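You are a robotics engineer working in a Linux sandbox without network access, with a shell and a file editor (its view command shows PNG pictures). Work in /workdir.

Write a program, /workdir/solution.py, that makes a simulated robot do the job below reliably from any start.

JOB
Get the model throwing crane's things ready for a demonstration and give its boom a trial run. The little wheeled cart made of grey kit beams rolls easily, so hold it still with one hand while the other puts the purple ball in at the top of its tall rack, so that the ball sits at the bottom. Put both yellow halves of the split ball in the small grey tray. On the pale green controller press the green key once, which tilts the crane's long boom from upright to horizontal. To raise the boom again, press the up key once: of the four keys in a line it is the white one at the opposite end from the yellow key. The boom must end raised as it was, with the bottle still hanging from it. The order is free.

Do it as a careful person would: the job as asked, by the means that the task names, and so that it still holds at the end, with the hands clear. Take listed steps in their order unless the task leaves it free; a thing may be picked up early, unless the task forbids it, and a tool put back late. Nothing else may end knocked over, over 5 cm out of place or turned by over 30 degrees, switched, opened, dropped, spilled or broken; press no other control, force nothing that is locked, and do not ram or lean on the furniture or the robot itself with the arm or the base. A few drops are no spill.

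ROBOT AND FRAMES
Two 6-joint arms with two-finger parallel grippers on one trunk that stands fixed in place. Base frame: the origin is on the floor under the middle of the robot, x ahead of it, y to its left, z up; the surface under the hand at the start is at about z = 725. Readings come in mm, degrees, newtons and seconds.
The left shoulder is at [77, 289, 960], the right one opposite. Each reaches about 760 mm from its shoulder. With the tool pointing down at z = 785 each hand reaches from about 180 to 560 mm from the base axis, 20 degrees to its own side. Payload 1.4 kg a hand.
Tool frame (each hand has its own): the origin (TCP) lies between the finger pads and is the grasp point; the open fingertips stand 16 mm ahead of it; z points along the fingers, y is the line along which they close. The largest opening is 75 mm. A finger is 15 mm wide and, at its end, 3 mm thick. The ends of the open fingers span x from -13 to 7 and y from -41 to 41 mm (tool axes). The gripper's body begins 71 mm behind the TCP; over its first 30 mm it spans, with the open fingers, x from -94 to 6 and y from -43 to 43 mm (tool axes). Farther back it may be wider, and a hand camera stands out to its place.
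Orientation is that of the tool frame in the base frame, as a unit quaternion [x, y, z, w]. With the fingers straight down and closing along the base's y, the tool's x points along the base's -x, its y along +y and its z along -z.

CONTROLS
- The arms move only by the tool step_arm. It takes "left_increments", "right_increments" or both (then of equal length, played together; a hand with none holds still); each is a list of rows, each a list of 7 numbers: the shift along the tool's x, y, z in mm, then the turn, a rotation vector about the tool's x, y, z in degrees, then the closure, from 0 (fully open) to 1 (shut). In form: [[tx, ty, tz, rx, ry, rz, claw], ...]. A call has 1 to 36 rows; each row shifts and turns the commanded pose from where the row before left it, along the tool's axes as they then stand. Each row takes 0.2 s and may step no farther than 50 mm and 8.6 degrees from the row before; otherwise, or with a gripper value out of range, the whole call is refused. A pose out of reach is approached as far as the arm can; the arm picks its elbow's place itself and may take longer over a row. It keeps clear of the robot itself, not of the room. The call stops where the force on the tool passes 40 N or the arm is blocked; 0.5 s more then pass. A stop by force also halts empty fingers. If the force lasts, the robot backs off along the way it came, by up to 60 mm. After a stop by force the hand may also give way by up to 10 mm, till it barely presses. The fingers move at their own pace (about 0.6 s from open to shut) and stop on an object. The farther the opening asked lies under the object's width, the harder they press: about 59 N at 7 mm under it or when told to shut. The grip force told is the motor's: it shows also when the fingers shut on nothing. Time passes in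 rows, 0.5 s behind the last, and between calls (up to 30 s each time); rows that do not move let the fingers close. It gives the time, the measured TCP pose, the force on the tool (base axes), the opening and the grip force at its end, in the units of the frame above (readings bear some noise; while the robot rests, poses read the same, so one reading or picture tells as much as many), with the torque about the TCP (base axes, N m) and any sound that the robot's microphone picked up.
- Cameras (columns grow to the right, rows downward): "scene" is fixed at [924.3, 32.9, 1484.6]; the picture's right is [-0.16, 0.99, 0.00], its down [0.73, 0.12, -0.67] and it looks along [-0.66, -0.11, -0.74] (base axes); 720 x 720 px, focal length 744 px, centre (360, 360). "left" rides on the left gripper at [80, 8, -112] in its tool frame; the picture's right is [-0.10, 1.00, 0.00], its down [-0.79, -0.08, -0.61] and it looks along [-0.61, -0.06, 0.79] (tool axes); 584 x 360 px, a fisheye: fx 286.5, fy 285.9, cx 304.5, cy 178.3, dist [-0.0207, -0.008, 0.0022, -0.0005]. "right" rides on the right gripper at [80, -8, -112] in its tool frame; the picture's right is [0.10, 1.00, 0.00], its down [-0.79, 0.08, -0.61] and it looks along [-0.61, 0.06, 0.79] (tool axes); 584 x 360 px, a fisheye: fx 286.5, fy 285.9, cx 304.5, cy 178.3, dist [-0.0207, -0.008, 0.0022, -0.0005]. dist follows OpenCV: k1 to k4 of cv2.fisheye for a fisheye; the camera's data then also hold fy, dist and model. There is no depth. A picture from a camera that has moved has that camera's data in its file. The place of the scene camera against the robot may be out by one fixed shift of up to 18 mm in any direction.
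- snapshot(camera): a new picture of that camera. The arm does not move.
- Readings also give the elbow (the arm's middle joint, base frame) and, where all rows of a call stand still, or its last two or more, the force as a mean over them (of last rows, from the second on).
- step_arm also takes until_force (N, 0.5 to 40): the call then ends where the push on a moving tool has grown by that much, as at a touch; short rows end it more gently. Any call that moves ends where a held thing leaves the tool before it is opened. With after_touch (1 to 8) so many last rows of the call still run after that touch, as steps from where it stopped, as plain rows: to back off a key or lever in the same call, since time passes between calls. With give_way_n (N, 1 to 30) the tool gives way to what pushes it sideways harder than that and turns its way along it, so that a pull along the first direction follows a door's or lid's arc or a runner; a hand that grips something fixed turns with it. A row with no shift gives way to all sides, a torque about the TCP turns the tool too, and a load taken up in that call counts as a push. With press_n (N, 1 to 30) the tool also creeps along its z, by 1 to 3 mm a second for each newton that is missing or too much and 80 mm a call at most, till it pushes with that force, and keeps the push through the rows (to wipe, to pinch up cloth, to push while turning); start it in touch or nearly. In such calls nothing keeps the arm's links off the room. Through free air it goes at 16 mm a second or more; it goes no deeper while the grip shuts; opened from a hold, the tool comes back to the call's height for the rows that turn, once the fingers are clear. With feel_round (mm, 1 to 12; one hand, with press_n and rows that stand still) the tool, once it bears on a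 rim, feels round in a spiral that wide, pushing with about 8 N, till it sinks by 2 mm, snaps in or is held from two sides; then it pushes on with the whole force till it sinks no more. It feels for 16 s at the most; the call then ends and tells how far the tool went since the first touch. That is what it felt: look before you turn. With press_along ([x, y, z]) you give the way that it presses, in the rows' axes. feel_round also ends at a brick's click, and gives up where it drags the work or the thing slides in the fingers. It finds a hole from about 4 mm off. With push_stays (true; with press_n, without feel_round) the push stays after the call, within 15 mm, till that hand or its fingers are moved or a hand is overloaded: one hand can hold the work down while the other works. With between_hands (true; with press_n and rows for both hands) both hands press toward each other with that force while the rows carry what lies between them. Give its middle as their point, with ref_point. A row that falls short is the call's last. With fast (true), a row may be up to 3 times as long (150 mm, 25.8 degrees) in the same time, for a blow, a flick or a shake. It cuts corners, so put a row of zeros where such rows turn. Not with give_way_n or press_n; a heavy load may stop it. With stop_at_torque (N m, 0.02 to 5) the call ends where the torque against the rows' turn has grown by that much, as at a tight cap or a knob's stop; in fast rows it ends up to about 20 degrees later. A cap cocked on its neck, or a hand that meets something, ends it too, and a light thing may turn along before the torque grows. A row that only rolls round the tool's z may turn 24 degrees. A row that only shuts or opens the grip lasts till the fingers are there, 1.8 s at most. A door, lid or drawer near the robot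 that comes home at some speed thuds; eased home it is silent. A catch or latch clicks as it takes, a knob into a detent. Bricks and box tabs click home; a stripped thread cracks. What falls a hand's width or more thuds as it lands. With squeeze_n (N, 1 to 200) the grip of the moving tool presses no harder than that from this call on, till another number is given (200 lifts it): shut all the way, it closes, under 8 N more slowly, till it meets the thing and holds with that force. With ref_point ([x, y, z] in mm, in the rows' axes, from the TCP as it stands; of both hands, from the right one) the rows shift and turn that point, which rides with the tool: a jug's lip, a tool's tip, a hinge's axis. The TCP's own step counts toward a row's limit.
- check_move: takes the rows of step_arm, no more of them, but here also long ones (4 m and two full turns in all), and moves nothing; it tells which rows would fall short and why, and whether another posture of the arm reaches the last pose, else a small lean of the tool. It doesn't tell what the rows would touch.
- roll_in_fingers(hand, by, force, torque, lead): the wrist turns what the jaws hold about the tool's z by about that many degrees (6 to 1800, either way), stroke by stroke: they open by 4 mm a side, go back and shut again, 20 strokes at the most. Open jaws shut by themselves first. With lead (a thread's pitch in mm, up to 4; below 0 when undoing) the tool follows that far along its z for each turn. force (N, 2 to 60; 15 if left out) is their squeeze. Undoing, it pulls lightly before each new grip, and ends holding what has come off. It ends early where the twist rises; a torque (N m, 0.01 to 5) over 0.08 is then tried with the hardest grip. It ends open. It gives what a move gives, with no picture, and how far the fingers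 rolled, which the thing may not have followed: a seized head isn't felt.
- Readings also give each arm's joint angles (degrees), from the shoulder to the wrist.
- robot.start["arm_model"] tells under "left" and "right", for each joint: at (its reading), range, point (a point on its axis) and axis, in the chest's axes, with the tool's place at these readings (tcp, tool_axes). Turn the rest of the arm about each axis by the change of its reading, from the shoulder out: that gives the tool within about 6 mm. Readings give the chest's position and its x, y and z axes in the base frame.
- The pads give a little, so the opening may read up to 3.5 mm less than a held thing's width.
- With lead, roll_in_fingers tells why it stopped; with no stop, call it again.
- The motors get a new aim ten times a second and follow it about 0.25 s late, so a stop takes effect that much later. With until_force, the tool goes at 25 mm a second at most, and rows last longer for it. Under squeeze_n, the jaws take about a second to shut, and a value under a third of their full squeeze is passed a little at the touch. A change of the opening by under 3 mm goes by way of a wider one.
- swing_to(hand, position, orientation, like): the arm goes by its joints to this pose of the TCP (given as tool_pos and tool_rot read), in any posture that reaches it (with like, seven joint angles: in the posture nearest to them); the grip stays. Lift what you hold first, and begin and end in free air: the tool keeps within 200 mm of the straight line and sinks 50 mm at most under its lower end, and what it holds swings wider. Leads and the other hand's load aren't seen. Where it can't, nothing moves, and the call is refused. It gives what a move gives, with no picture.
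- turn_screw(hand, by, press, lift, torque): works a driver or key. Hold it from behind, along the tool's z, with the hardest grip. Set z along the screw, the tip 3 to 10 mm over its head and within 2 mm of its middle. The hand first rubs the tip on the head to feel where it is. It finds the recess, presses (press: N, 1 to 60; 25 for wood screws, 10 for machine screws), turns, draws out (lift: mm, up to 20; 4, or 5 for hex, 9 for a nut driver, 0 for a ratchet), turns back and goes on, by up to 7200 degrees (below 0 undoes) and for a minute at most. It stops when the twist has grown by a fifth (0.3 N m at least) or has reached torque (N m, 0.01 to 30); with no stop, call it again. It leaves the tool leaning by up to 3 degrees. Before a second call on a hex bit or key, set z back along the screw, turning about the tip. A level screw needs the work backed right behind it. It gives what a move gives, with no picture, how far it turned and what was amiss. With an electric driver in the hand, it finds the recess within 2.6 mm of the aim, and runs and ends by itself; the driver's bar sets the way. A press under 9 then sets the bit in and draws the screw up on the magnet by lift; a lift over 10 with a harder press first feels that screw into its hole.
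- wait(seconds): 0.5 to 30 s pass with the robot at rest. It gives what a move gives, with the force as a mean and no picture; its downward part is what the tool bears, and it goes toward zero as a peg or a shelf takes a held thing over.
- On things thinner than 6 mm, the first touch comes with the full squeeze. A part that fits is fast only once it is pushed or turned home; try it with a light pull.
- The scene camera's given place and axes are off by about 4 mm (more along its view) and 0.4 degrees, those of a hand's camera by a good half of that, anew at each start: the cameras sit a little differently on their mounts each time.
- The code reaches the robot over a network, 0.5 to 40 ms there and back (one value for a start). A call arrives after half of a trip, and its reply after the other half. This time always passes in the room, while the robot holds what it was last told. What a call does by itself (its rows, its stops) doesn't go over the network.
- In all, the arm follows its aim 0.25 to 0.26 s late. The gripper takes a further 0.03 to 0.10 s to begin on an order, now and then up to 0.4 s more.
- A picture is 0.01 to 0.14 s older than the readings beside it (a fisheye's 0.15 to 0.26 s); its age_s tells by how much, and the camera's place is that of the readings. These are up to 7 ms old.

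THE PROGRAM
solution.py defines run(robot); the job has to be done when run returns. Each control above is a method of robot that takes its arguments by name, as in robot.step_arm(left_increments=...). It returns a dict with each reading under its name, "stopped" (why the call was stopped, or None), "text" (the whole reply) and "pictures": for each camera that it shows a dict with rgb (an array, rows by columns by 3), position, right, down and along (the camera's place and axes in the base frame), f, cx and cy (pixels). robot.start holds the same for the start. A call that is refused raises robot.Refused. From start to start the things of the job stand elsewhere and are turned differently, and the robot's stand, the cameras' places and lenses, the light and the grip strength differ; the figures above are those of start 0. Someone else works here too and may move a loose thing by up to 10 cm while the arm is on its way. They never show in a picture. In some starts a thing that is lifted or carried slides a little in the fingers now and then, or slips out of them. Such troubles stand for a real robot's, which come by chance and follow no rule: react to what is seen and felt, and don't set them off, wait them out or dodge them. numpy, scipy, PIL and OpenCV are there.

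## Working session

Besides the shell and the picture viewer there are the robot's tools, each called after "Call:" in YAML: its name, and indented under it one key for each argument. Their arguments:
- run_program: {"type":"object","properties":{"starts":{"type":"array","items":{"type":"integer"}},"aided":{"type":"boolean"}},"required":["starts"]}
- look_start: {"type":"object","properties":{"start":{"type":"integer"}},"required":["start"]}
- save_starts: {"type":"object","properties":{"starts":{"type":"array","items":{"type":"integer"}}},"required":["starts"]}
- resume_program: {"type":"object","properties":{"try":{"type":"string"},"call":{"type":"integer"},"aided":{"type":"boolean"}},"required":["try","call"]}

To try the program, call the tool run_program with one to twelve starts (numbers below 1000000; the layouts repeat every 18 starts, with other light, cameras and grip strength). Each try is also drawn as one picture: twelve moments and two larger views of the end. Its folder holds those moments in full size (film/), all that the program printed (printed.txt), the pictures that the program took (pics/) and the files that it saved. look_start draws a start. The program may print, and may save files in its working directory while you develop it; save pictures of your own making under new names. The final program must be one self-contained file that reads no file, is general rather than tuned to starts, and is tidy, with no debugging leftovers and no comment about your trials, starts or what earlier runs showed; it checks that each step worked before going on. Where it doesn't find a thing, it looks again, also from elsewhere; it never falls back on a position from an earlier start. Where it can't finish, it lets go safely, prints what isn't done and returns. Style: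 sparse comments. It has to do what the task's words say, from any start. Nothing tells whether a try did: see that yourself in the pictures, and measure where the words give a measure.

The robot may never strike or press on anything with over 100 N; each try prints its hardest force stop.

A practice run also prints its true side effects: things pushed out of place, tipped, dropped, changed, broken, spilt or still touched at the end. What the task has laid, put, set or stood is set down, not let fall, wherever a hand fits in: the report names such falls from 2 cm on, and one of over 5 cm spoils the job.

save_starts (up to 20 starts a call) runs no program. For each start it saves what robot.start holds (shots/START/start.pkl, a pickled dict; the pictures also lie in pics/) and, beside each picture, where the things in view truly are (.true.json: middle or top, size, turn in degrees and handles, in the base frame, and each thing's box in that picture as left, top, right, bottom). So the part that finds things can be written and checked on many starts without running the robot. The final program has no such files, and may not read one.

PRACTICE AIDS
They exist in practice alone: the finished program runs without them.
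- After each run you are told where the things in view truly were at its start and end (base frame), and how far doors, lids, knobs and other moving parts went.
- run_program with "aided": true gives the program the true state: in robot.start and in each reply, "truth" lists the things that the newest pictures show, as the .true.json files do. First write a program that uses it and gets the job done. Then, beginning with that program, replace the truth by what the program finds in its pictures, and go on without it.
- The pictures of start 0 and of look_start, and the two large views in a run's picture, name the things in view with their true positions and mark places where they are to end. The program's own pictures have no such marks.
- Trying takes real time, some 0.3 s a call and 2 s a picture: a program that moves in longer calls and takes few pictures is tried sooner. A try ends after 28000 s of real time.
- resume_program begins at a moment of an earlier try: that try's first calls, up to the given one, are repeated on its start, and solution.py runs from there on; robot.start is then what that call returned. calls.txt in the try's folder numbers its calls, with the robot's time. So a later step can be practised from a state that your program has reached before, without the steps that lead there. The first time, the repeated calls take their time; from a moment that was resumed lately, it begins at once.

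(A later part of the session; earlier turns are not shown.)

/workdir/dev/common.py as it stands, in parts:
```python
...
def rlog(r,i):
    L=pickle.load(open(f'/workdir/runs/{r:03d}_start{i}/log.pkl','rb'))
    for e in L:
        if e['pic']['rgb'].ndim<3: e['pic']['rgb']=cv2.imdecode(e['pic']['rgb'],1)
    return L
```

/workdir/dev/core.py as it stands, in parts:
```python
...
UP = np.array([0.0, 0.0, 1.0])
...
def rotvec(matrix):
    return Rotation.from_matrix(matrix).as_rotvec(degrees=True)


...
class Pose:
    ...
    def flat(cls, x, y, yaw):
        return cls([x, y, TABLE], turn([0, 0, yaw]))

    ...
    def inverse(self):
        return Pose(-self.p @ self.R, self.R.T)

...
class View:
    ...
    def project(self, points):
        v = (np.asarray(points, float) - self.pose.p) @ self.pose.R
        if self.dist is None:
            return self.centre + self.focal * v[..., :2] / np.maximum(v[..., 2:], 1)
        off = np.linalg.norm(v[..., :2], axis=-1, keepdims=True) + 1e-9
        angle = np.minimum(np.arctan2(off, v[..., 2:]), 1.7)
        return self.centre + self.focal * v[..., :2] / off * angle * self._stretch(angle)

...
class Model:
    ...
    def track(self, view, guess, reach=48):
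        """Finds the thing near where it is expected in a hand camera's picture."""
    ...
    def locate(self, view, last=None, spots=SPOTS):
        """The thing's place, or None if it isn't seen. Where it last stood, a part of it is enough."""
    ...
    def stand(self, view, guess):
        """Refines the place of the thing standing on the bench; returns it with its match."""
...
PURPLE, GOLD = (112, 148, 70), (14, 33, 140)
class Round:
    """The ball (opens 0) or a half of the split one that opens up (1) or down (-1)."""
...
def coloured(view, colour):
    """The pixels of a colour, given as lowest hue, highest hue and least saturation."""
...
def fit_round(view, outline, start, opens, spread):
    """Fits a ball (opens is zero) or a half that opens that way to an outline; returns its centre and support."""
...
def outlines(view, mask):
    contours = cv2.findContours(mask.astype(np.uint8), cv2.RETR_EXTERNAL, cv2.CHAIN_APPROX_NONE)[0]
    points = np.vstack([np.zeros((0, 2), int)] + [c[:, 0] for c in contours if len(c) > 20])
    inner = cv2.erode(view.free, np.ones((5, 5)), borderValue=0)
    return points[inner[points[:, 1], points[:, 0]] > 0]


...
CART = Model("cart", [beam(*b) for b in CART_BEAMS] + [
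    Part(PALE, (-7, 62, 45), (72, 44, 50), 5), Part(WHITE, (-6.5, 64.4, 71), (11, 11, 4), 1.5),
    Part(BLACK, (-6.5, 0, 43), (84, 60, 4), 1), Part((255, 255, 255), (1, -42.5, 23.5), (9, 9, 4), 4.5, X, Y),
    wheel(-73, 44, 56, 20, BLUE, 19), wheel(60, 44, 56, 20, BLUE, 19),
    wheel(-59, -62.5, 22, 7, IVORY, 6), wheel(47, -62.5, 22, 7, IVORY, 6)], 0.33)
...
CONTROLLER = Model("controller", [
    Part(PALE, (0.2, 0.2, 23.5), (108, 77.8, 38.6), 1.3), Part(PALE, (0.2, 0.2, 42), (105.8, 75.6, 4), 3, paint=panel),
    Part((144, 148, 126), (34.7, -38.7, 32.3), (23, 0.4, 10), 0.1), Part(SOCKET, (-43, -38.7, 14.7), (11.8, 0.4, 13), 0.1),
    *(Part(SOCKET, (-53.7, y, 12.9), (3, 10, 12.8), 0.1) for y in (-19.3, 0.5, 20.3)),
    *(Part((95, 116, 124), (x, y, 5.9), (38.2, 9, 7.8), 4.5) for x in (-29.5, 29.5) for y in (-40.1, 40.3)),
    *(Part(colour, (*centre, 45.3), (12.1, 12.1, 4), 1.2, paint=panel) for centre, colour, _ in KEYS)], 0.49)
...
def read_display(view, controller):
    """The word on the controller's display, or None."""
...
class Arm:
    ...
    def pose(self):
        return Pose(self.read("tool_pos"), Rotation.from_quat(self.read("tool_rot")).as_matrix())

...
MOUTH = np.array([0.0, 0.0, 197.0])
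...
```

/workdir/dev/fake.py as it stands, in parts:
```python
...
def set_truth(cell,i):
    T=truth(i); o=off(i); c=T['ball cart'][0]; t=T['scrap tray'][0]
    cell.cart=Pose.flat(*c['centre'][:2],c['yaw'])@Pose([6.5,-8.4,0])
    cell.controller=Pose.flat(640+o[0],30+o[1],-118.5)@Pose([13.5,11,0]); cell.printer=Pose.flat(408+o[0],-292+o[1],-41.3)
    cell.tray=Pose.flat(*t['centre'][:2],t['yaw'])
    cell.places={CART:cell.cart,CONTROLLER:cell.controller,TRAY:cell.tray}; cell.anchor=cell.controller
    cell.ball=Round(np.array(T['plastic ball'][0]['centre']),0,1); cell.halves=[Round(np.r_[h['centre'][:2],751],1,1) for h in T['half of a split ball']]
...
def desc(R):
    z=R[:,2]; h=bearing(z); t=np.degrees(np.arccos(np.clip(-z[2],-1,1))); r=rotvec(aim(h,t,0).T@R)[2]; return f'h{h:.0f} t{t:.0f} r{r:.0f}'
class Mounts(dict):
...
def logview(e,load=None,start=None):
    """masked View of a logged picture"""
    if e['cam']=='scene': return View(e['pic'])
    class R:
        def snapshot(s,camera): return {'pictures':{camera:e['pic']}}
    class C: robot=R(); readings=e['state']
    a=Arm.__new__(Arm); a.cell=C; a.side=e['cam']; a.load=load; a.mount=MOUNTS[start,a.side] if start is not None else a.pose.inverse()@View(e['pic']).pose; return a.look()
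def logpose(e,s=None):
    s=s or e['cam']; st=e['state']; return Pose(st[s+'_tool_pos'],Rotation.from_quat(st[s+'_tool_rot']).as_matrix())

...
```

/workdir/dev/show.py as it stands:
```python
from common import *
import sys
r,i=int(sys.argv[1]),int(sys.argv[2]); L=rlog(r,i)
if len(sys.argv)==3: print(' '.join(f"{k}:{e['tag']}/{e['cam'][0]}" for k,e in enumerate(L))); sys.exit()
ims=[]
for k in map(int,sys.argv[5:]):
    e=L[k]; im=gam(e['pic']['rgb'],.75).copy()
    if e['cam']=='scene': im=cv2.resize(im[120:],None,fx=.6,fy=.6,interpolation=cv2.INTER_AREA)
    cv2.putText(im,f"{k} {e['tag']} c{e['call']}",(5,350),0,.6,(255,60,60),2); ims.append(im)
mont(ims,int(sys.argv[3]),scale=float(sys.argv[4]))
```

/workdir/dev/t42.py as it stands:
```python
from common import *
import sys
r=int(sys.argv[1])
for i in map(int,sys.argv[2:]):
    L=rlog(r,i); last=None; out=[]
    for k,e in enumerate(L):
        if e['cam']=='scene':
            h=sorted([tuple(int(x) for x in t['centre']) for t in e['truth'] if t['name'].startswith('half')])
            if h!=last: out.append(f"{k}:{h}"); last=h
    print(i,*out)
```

View /workdir/dev/b.png

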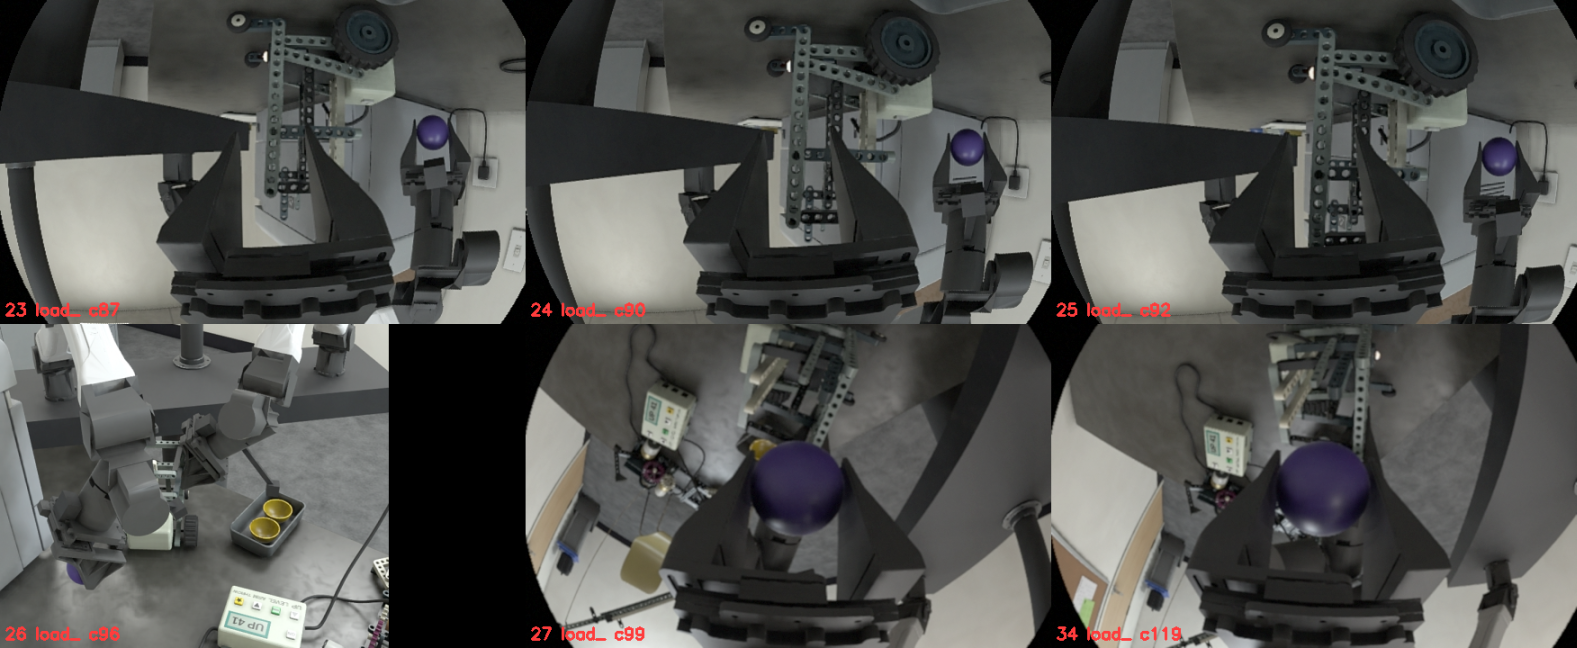

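```bash
cd /workdir/dev; cat > t49.py <<'E'
from fake import *
L=rlog(25,104)
def cart(e): t=[t for t in e['truth'] if t['name']=='ball cart'][0]; return Pose.flat(*t['centre'][:2],t['yaw'])@Pose([6.5,-8.4,0])
print('true before',cart(L[22]).p,'after',cart(L[27]).p,cart(L[27]).yaw)
g=Pose.flat(342,-145,-106); print(CART.stand(logview(L[26]),g)[1],(lambda p:p and (p.p,p.yaw))(CART.locate(logview(L[26]),g,spots=[])))
for k in (27,34):
    v=logview(L[k],Round(np.zeros(3),0,1),104); g=cart(L[k]); p,m=CART.track(v,g); print(k,desc(logpose(L[k]).R),round(m,2),p(MOUTH)-g(MOUTH),rotvec(p.R@g.R.T))
E
python t49.py; python show.py 25 54 3 0.9 34 35 36 38 39 49
```

```text
true before [ 343.2 -148.1  725. ] after [ 355.4 -152.4  725. ] -103.0
0.010190018452703953 None
27 h57 t16 r-30 0.56 [13.1  8.3  8.5] [ 2.4  4.4 -0.2]
34 h41 t16 r-31 0.61 [10.5  8.6  7.9] [ 1.7  2.3 -0.4]
```

View /workdir/dev/a.png

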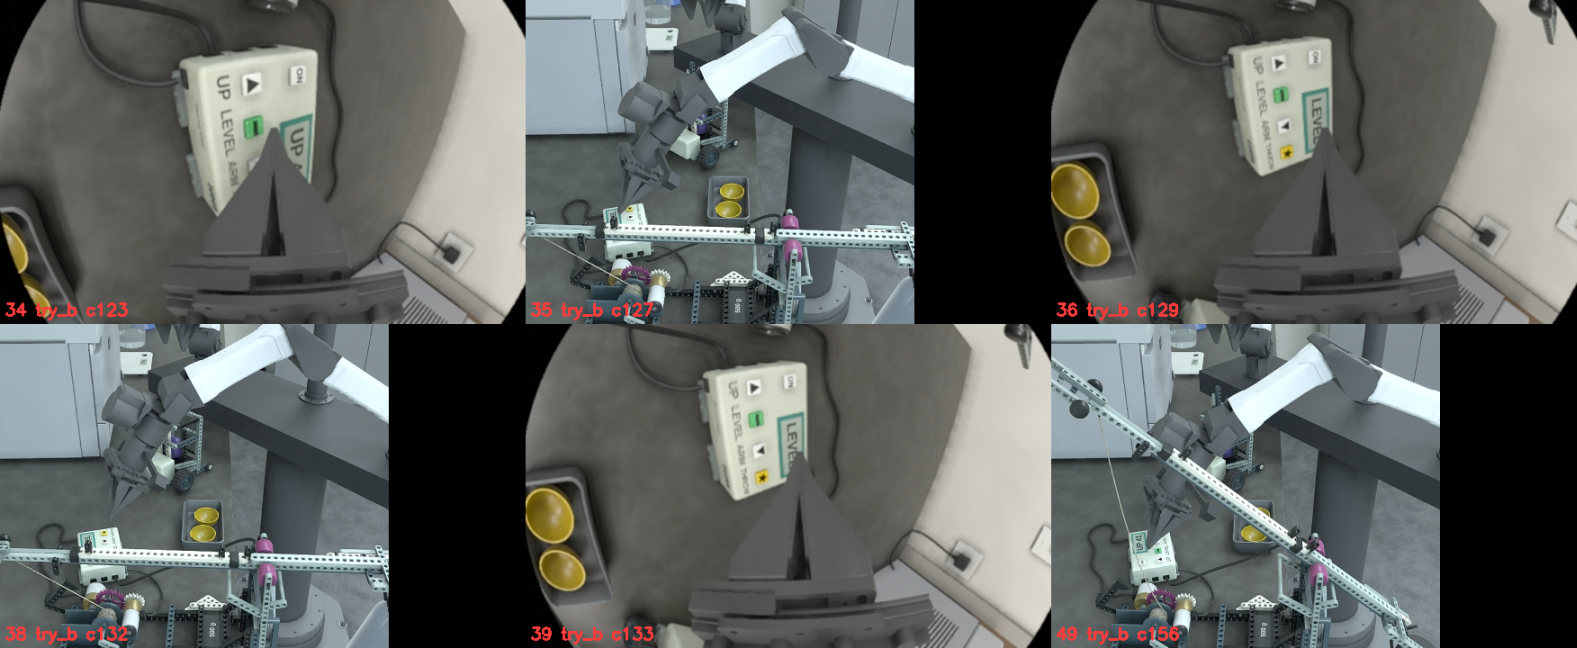

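```bash
cd /workdir/dev; python t42.py 25 31 100 | cut -c1-250; for s in 31 100; do grep -m1 -B5 "has shifted" ../runs/025_start$s/out.txt | sed -e "s/{'cart.*False//" | cut -c1-150; done; grep -A22 "stowed \[array(\[-32.3" ../runs/025_start31/out.txt | grep survey | sed -e "s/{'cart.*False//"; python show.py 25 31 | cut -c1-420; cat > t50.py <<'E'
from fake import *
for i,k in ((101,2),(100,2),(54,2),(31,2),(102,4)):
    e=rlog(25,i)[k]; v=logview(e,None,i); c=type('C',(),{})(); set_truth(c,i); p,m=CONTROLLER.track(v,c.controller); print(i,round(m,2),int(np.linalg.norm(v.pose.p-p.p)),read_display(v,p))
E
python t50.py
```

```text
31 0:[(502, -35, 738), (504, 199, 738)] 5:[(408, -15, 738), (504, 199, 738)] 12:[(470, 85, 742), (504, 199, 738)] 25:[(400, 93, 742), (469, 85, 742)]
100 0:[(506, 163, 738), (511, -62, 738)] 5:[(506, 163, 738), (527, 3, 738)] 14:[(456, 73, 742), (506, 163, 738)] 23:[(415, 127, 742), (455, 73, 742)]
     look [440.  80. 725.] left 1.7
     align controller 0.85 [ -2.3 -13.5   6.1] [-1.3 -1.8 -4.3]
   survey set()  [499.3 -48.1 751. ]1 in
     sight half [-1.9  6.  -2.1]
     sight half [-92.   29.9   0.5]
clear_halves: the half has shifted
     look [440.  80. 725.] left 1.7
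     align controller 0.88 [ 5.2 15.6 -1. ] [-1.6 -0.8  2.4]
   survey set()  [505.9 -68.8 751.1]1 in
     sight half [1.1 5.9 1.2]
     sight half [16.2 69.9 -0.9]
clear_halves: the half has shifted
   survey {'half'}  in [-32.3  -3.6  32.6]
   survey {'half'}  in [-32.3  -3.6  32.6]
   survey {'half'}  in [-32.3  -3.6  32.6]
   survey {'half'}  in [-32.3  -3.6  32.6]
   survey {'half'}  in [-32.3  -3.6  32.6]
   survey {'half'}  in [-32.3  -3.6  32.6]
   survey set()  [504.  196.  757.4]1 in [-23.3  -3.5  33.3]
0:clear/s 1:clear/s 2:clear/l 3:clear/r 4:clear/r 5:clear/s 6:clear/l 7:clear/l 8:clear/l 9:clear/l 10:clear/l 11:clear/l 12:clear/s 13:clear/s 14:clear/l 15:clear/l 16:clear/l 17:clear/r 18:clear/l 19:clear/l 20:clear/l 21:clear/l 22:clear/l 23:clear/l 24:clear/l 25:clear/s 26:load_/s 27:load_/s 28:load_/l 29:load_/r 30:load_/r 31:load_/r 32:load_/l 33:load_/l 34:load_/l 35:load_/s 36:load_/r 37:load_/r 38:load_/r 3
101 0.86 484 None
100 0.88 337 None
54 0.86 325 UP
31 0.85 346 UP
102 0.85 544 UP
```

```bash
cd /workdir/dev; cat > t51.py <<'E'
from fake import *
import sys
r=int(sys.argv[1])
for i in map(int,sys.argv[2:]):
    o=[]
    for k,e in enumerate(rlog(r,i)):
        if e['cam']=='scene' or not 45<e['state'][e['cam']+'_gripper_width']<56: continue
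        v=logview(e,None,i); tool=logpose(e); ball=e['tag']=='load_'
        pts=outlines(v,coloured(v,PURPLE if ball else GOLD)); c0=tool([-6,0,1.]); pts=pts[np.linalg.norm(pts-v.project(c0),axis=1)<90]
        if len(pts)<30: o.append(f'{k}?'); continue
        c,s=fit_round(v,pts,c0,0*UP if ball else UP,(60,60,60,15,15)); o.append(f"{k}{'b' if ball else 'h'}{(tool.inverse()(c)-[-6,0,1]).round().astype(int)}")
    print(i,*o)
E
python t51.py 25 25 31 54 100 101 102 104 105
```

```text
25 6h[-1  0 -1] 7h[ 0  0 -2] 14h[0 0 0] 15h[0 0 1] 16h[0 0 0] 27b[-8  1 10] 28b[-7  1  8]
31 9h[ 1  0 -4] 10h[ 1  0 -5] 22h[ 0 -1 -5] 23h[ 1  0 -7] 36b[-6  2 13] 37b[-7  3 14]
54 6h[ 2  0 -4] 7h[ 2  0 -4] 8h[ 2  0 -5] 14h[-1  0  1] 15h[0 0 0] 27b[ 1  1 -1] 28b[ 0  1 -1]
100 11h[1 0 3] 12h[2 0 2] 20h[ 21  11 -23] 21h[ 1  0 -3] 36b[ 7  2 -5] 37b[ 6  2 -3]
101 6h[ 4  0 -2] 7h[2 0 2] 13h[-3  0  1] 14h[-3  0  3] 25b[-3  2  4] 26b[-3  3  3]
102 8h[-3 -1  5] 9h[-2 -1  4] 22h[-2 -1 -1] 23h[-3 -1  1] 37b[3 0 5] 38b[3 0 5] 39b[3 0 5]
104 4h[ 1  0 -4] 5h[ 1  0 -5] 6h[ 1  0 -5] 13h[ 12  -6 -12] 14h[ 21 -11 -26] 15h[ 2  0 -3] 27b[-13   2  20] 34b[-8  2 10] 35b[-4  1  3] 36b[-3  1  2]
105 5h[ 18   9 -23] 6h[-2 -1 -1] 13h[-1  0  3] 14h[-1  0  3] 15h[-1  0  2] 26b[-1  0  2] 27b[-1  0  1] 28b[-1  1  1]
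```

```bash
cd /workdir; ls; ls dev; wc -l dev/src/*.py; cat dev/build.sh dev/final.sh dev/use.sh; cat dev/x8.py
```

```text
dev
pics
runs
shots
solution.py
start0
__pycache__
a.png
b.png
brief.sh
build.sh
calls.py
cartB.pkl
cartP.pkl
cartparts.pkl
cartrefs.pkl
cmp.py
common.py
core.py
core_old.py
ctlP.pkl
e1.py
e2.py
ed.py
edges.pkl
fake.py
final.sh
harness.py
jerr.py
kin.py
m0.png
m1.png
m1.py
m2.png
m2.py
m3.py
m4.py
m5.py
m6.py
m7.py
mk.sh
mleft.png
mount.pkl
mounts.pkl
mright.png
o1.txt
o2.txt
o3.txt
ortho.py
printer_model.txt
refine.py
refine2.py
refine3.py
show.py
src
src_021
t1.py
t10.py
t11.py
t12.py
t13.py
t14.py
t15.py
t16.py
t2.py
t20.py
t21.py
t22.py
t23.py
t24.py
t3.py
t30.py
t4.py
t40.py
t41.py
t42.py
t43.py
t44.py
t45.py
t46.py
t47.py
t48.py
t49.py
t4_new.txt
t4_old.txt
t5.py
t50.py
t51.py
t6.py
t7.py
t8.py
t9.py
tr.py
tr.sh
use.sh
x1.py
x2.py
x3.py
x4.py
x5.py
x6.py
x7.py
x8.py
xlib.py
  104 dev/src/a_geom.py
  282 dev/src/b_vision.py
   85 dev/src/b_wround.py
   96 dev/src/b_zmodels.py
  370 dev/src/c_arm.py
  173 dev/src/d_cell.py
   76 dev/src/e_opts.py
  206 dev/src/f_job.py
 1392 total
#!/bin/bash
cd /workdir/dev; cat src/*.py > core.py
#!/bin/bash
/workdir/dev/build.sh
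grep -v '# DEV$' /workdir/dev/core.py > /workdir/solution.py
python -m py_compile /workdir/solution.py; wc -l /workdir/solution.py
#!/bin/bash
# use.sh module : solution.py runs module.run under the recorder
/workdir/dev/build.sh
cat > /workdir/solution.py <<F
import sys; sys.path.insert(0,'/workdir/dev')
import harness, $1
def run(robot): harness.wrap_run(robot,$1.run)
F
from fake import *
import core, harness
HIDE={100:['plastic ball','scrap tray'],101:['level key'],102:['ball cart','half of a split ball']}
DROP={104:('half',1),105:('ball',1)}
def run(robot):
    start=harness.which(robot)
    if start in HIDE:
        boxes=[t['box'] for t in json.load(open(f'/workdir/shots/{start}/pics/000_scene.true.json'))['things'] if t['name'] in HIDE[start]]
        snap=robot.snapshot
        def blind(camera):
            r=snap(camera=camera)
            if camera=='scene':
                im=r['pictures']['scene']['rgb']=r['pictures']['scene']['rgb'].copy()
                for l,t,rr,b in boxes:
                    m=60 if rr-l<25 else 3
                    im[max(0,t-m):b+m,max(0,l-m):rr+m]=90
            return r
        robot.snapshot=blind
    if start in DROP:
        what,count=DROP[start]; left=[count]; back=core.Arm.back_out
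        def back_out(s):
            if s.load and s.load.name==what and left[0] and s.way_out is not None:
                left[0]-=1; s.glide(s.command.shifted(.6*(s.way_out.p-s.command.p))); print('   FORCED DROP')
                for c in (.2,1.): s.cell.readings=robot.step_arm(**{s.side+'_increments':[[0]*6+[c]]*3})
            back(s)
        core.Arm.back_out=back_out
    for name in ('clear_halves','load_ball','try_boom'):
        def mk(f):
            def g(cell):
                robot.tag=f.__name__[:5]; print('==',f.__name__,len(robot.calls),cell.readings['clock']); return f(cell)
            g.__name__=f.__name__; return g
        setattr(core,name,mk(getattr(core,name)))
    core.run(robot); print('calls',len(robot.calls),robot.last['clock'])
```

```bash
cd /workdir/dev; cat src/f_job.py
```

```text
# ---------------------------------------------------------------- the job

SQUEEZE = 15
TRIES = 7
HOVER = 11.0
STROKES = [(1.5, 24), (4, 28), (-1, 28), (1.5, 34)]


def pick(cell, arm, thing, plan):
    target = RoundTarget(thing)
    arm.grip(72)
    arm.arrive(plan, target)
    arm.close_in(plan, target, (0.62, 0.33, 0))
    arm.grip(0, SQUEEZE)
    print("   gripped", arm.opening)  # DEV
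    if not 45 < arm.opening < 56:
        raise Trouble(f"the fingers did not close on the {thing.name}")
    arm.load, arm.picked = thing, Plan(0, plan.above, plan.goal.shifted(target.offset), plan.posture)
    cell.halves = [half for half in cell.halves if half is not thing]
    cell.ball = None if cell.ball is thing else cell.ball
    arm.back_out()


def pick_half(cell):
    """Picks the half that is easiest to get into the tray, with the arm that does that best."""
    ways = []
    for half, arm in itertools.product(cell.halves, cell.arms):
        plan = plan_pick(cell, arm, half)
        ways.append((plan.cost + (plan.cost < 40 and plan_stow(cell, arm, half, plan.goal).cost), arm, half, plan))
    _, arm, half, plan = min(ways, key=lambda way: way[0])
    pick(cell, arm, half, plan)
    return arm


def stow(cell, arm):
    half, tray = arm.load, cell.places[TRAY]
    plan = plan_stow(cell, arm, half, arm.picked.goal)
    target = ModelTarget(TRAY, tray, tray.inverse()(plan.goal(half.in_tool)))
    arm.arrive(plan, target)
    arm.close_in(plan, target, (0.45, 0))
    arm.let_go(60)
    arm.back_out()
    found = find_rounds(arm.look(), GOLD, [half.opens], [target.pose(target.point)])
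    seen = [target.pose.inverse()(half.centre) for half in found if in_tray(target.pose, half.centre)]
    print("   stowed", seen)  # DEV
    seen = [at for at in seen if np.linalg.norm(at - target.point) < 25]
    if not seen:
        raise Trouble("the half is not seen in the tray")
    cell.stowed.append(seen[0])


def clear_halves(cell):
    for _ in range(3):
        cell.survey("tray", "half")
        if len(cell.stowed) == 2:
            return
        arm = cell.carrier("half") or pick_half(cell)
        stow(cell, arm)
        arm.park()
    raise Trouble("a half is still outside the tray")


def hold_cart(cell, arm):
    """Pinches the rack's corner post, centred so that the fingers do not roll the cart."""
    plan, target = plan_hold(cell, arm), ModelTarget(CART, cell.places[CART], POST)
    arm.grip(38)
    arm.arrive(plan, target)
    arm.close_in(plan, target, (0.62, 0.33, 0), within=1.5)
    arm.grip(0, 10)
    print("   holding", arm.opening)  # DEV
    if not 5 < arm.opening < 18:
        raise Trouble("the fingers did not close on the cart's post")
    cell.places[CART] = CART.locate(cell.scene(), cell.places[CART], spots=[]) or cell.places[CART]


def load_ball(cell):
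    holder, arm = cell.arms
    cell.survey("cart", "ball")
    if cell.racked:
        return
    if not arm.load:
        pick(cell, arm, cell.ball, plan_pick(cell, arm, cell.ball))
    hold_cart(cell, holder)
    plan, target = plan_drop(cell, arm), ModelTarget(CART, cell.places[CART], MOUTH)
    arm.arrive(plan, target)
    arm.close_in(plan, target, (0.4, 0))
    arm.let_go(62)
    cell.wait(1.5)
    arm.back_out()
    cell.racked = in_rack(arm.look(), target.pose)
    if not cell.racked:
        raise Trouble("the ball is not seen at the bottom of the rack")


def press(cell, arm, key, outwards, depth):
    """One stroke on a key, aimed so far outwards of its middle."""
    plan, target = plan_press(cell, arm, key), ModelTarget(CONTROLLER, cell.places[CONTROLLER], key)
    arm.grip(0, 40)
    arm.arrive(plan, target)
    stroke, ahead = Stroke(arm, plan.goal.shifted(target.offset)), unit(plan.goal.R[:, 2] * [1, 1, 0])
    hover = plan.goal.shifted(target.offset + outwards * ahead - HOVER * stroke.way)
    # The joints stick, so a miss is mended by making the whole approach again.
    for _ in range(6):
        arm.way_out, *approach = stroke.poses(hover, 55 * (np.r_[0, eased(14)] - 1))
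        arm.glide(arm.way_out)
        arm.play(approach, rest=1)
        if cell.clicked:
            break
        arm.aim_anew(target)
        miss = plan.goal(FINGERTIP) + target.offset + outwards * ahead - arm.pose(FINGERTIP)
        gap = miss[2] / stroke.way[2]
        aside = miss - gap * stroke.way
        print("   hover", round(gap, 1), round(aside @ ahead, 1), round(np.linalg.norm(aside), 1))  # DEV
        if abs(aside @ ahead) < 1.3 and np.linalg.norm(aside) < 4 and gap < HOVER + 5:
            arm.play(stroke.poses(hover, np.linspace(0, gap + depth, min(36, int((gap + depth) / 1.3)) + 1)[1:]))
            break
        hover = hover.shifted(aside + (gap - HOVER) * stroke.way)
    arm.back_out()


def watch_display(cell, arm, wanted):
    """Reads the display till it shows the wanted word, for as long as the boom may take; returns the last word read."""
    word = None
    for _ in range(3):
        cell.wait(4)
        view = cell.scene()
        word = read_display(view, CONTROLLER.stand(view, cell.places[CONTROLLER])[0])
        if word is None:
            target = ModelTarget(CONTROLLER, cell.places[CONTROLLER], GREEN_KEY)
            arm.arrive(plan_press(cell, arm, GREEN_KEY), target)
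            word = read_display(arm.look(), target.pose)
        print("   display", word)  # DEV
        if word == wanted:
            break
    return word


def try_boom(cell):
    arm = cell.left
    for key, word in ((GREEN_KEY, "LEVEL"), (UP_KEY, "UP")):
        if word in cell.reached:
            continue
        if not cell.clicked:
            cell.survey("controller")
            press(cell, arm, key, *STROKES[cell.misses % len(STROKES)])
        shown = watch_display(cell, arm, word)
        # A key that has clicked is pressed again only if the display says that it did not take.
        if shown != word and (shown or not cell.clicked):
            cell.clicked, cell.misses = False, cell.misses + 1
            raise Trouble(f"the display does not show {word}")
        cell.reached.append(word)
        cell.clicked = False
        cell.wait(3)


def tidy(cell):
    """Frees the hands, except of what they still carry, and takes them clear of the bench."""
    for arm in cell.arms[::-1]:
        if arm.load and not arm.holds():
            arm.load = None
        if not arm.load and arm.claw == 1 and arm.opening > 4:
            arm.grip(min(72, arm.opening + 26))
        arm.park()


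def put_back(cell):
    """Sets what a hand still carries down where it was picked up."""
    for arm in cell.arms:
        if arm.load:
            arm.travel(arm.picked.posture)
            arm.way_out = arm.picked.above
            arm.move(arm.picked.goal.shifted(25 * UP), within=3)
            arm.move(arm.picked.goal, within=2)
            arm.let_go(68)
    tidy(cell)


def succeeds(cell, step):
    try:
        step(cell)
        return True
    except (Trouble, cell.robot.Refused) as trouble:
        print(f"{step.__name__}: {trouble}")
        return False


def attempt(cell, step):
    for _ in range(TRIES):
        done = succeeds(cell, step)
        any(succeeds(cell, tidy) for _ in range(3))
        if done:
            return True
    any(succeeds(cell, put_back) for _ in range(3))
    return False


def run(robot):
    cell = Cell(robot)
    steps = {clear_halves: "the halves are not both in the tray", load_ball: "the ball is not in the cart's rack",
             try_boom: "the boom has not been lowered and raised"}
    # The second round finds each thing done, or does it again.
    for _ in range(2):
        undone = [lack for step, lack in steps.items() if not attempt(cell, step)]
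    print("Not done: " + "; ".join(undone) if undone else "All done.")
```

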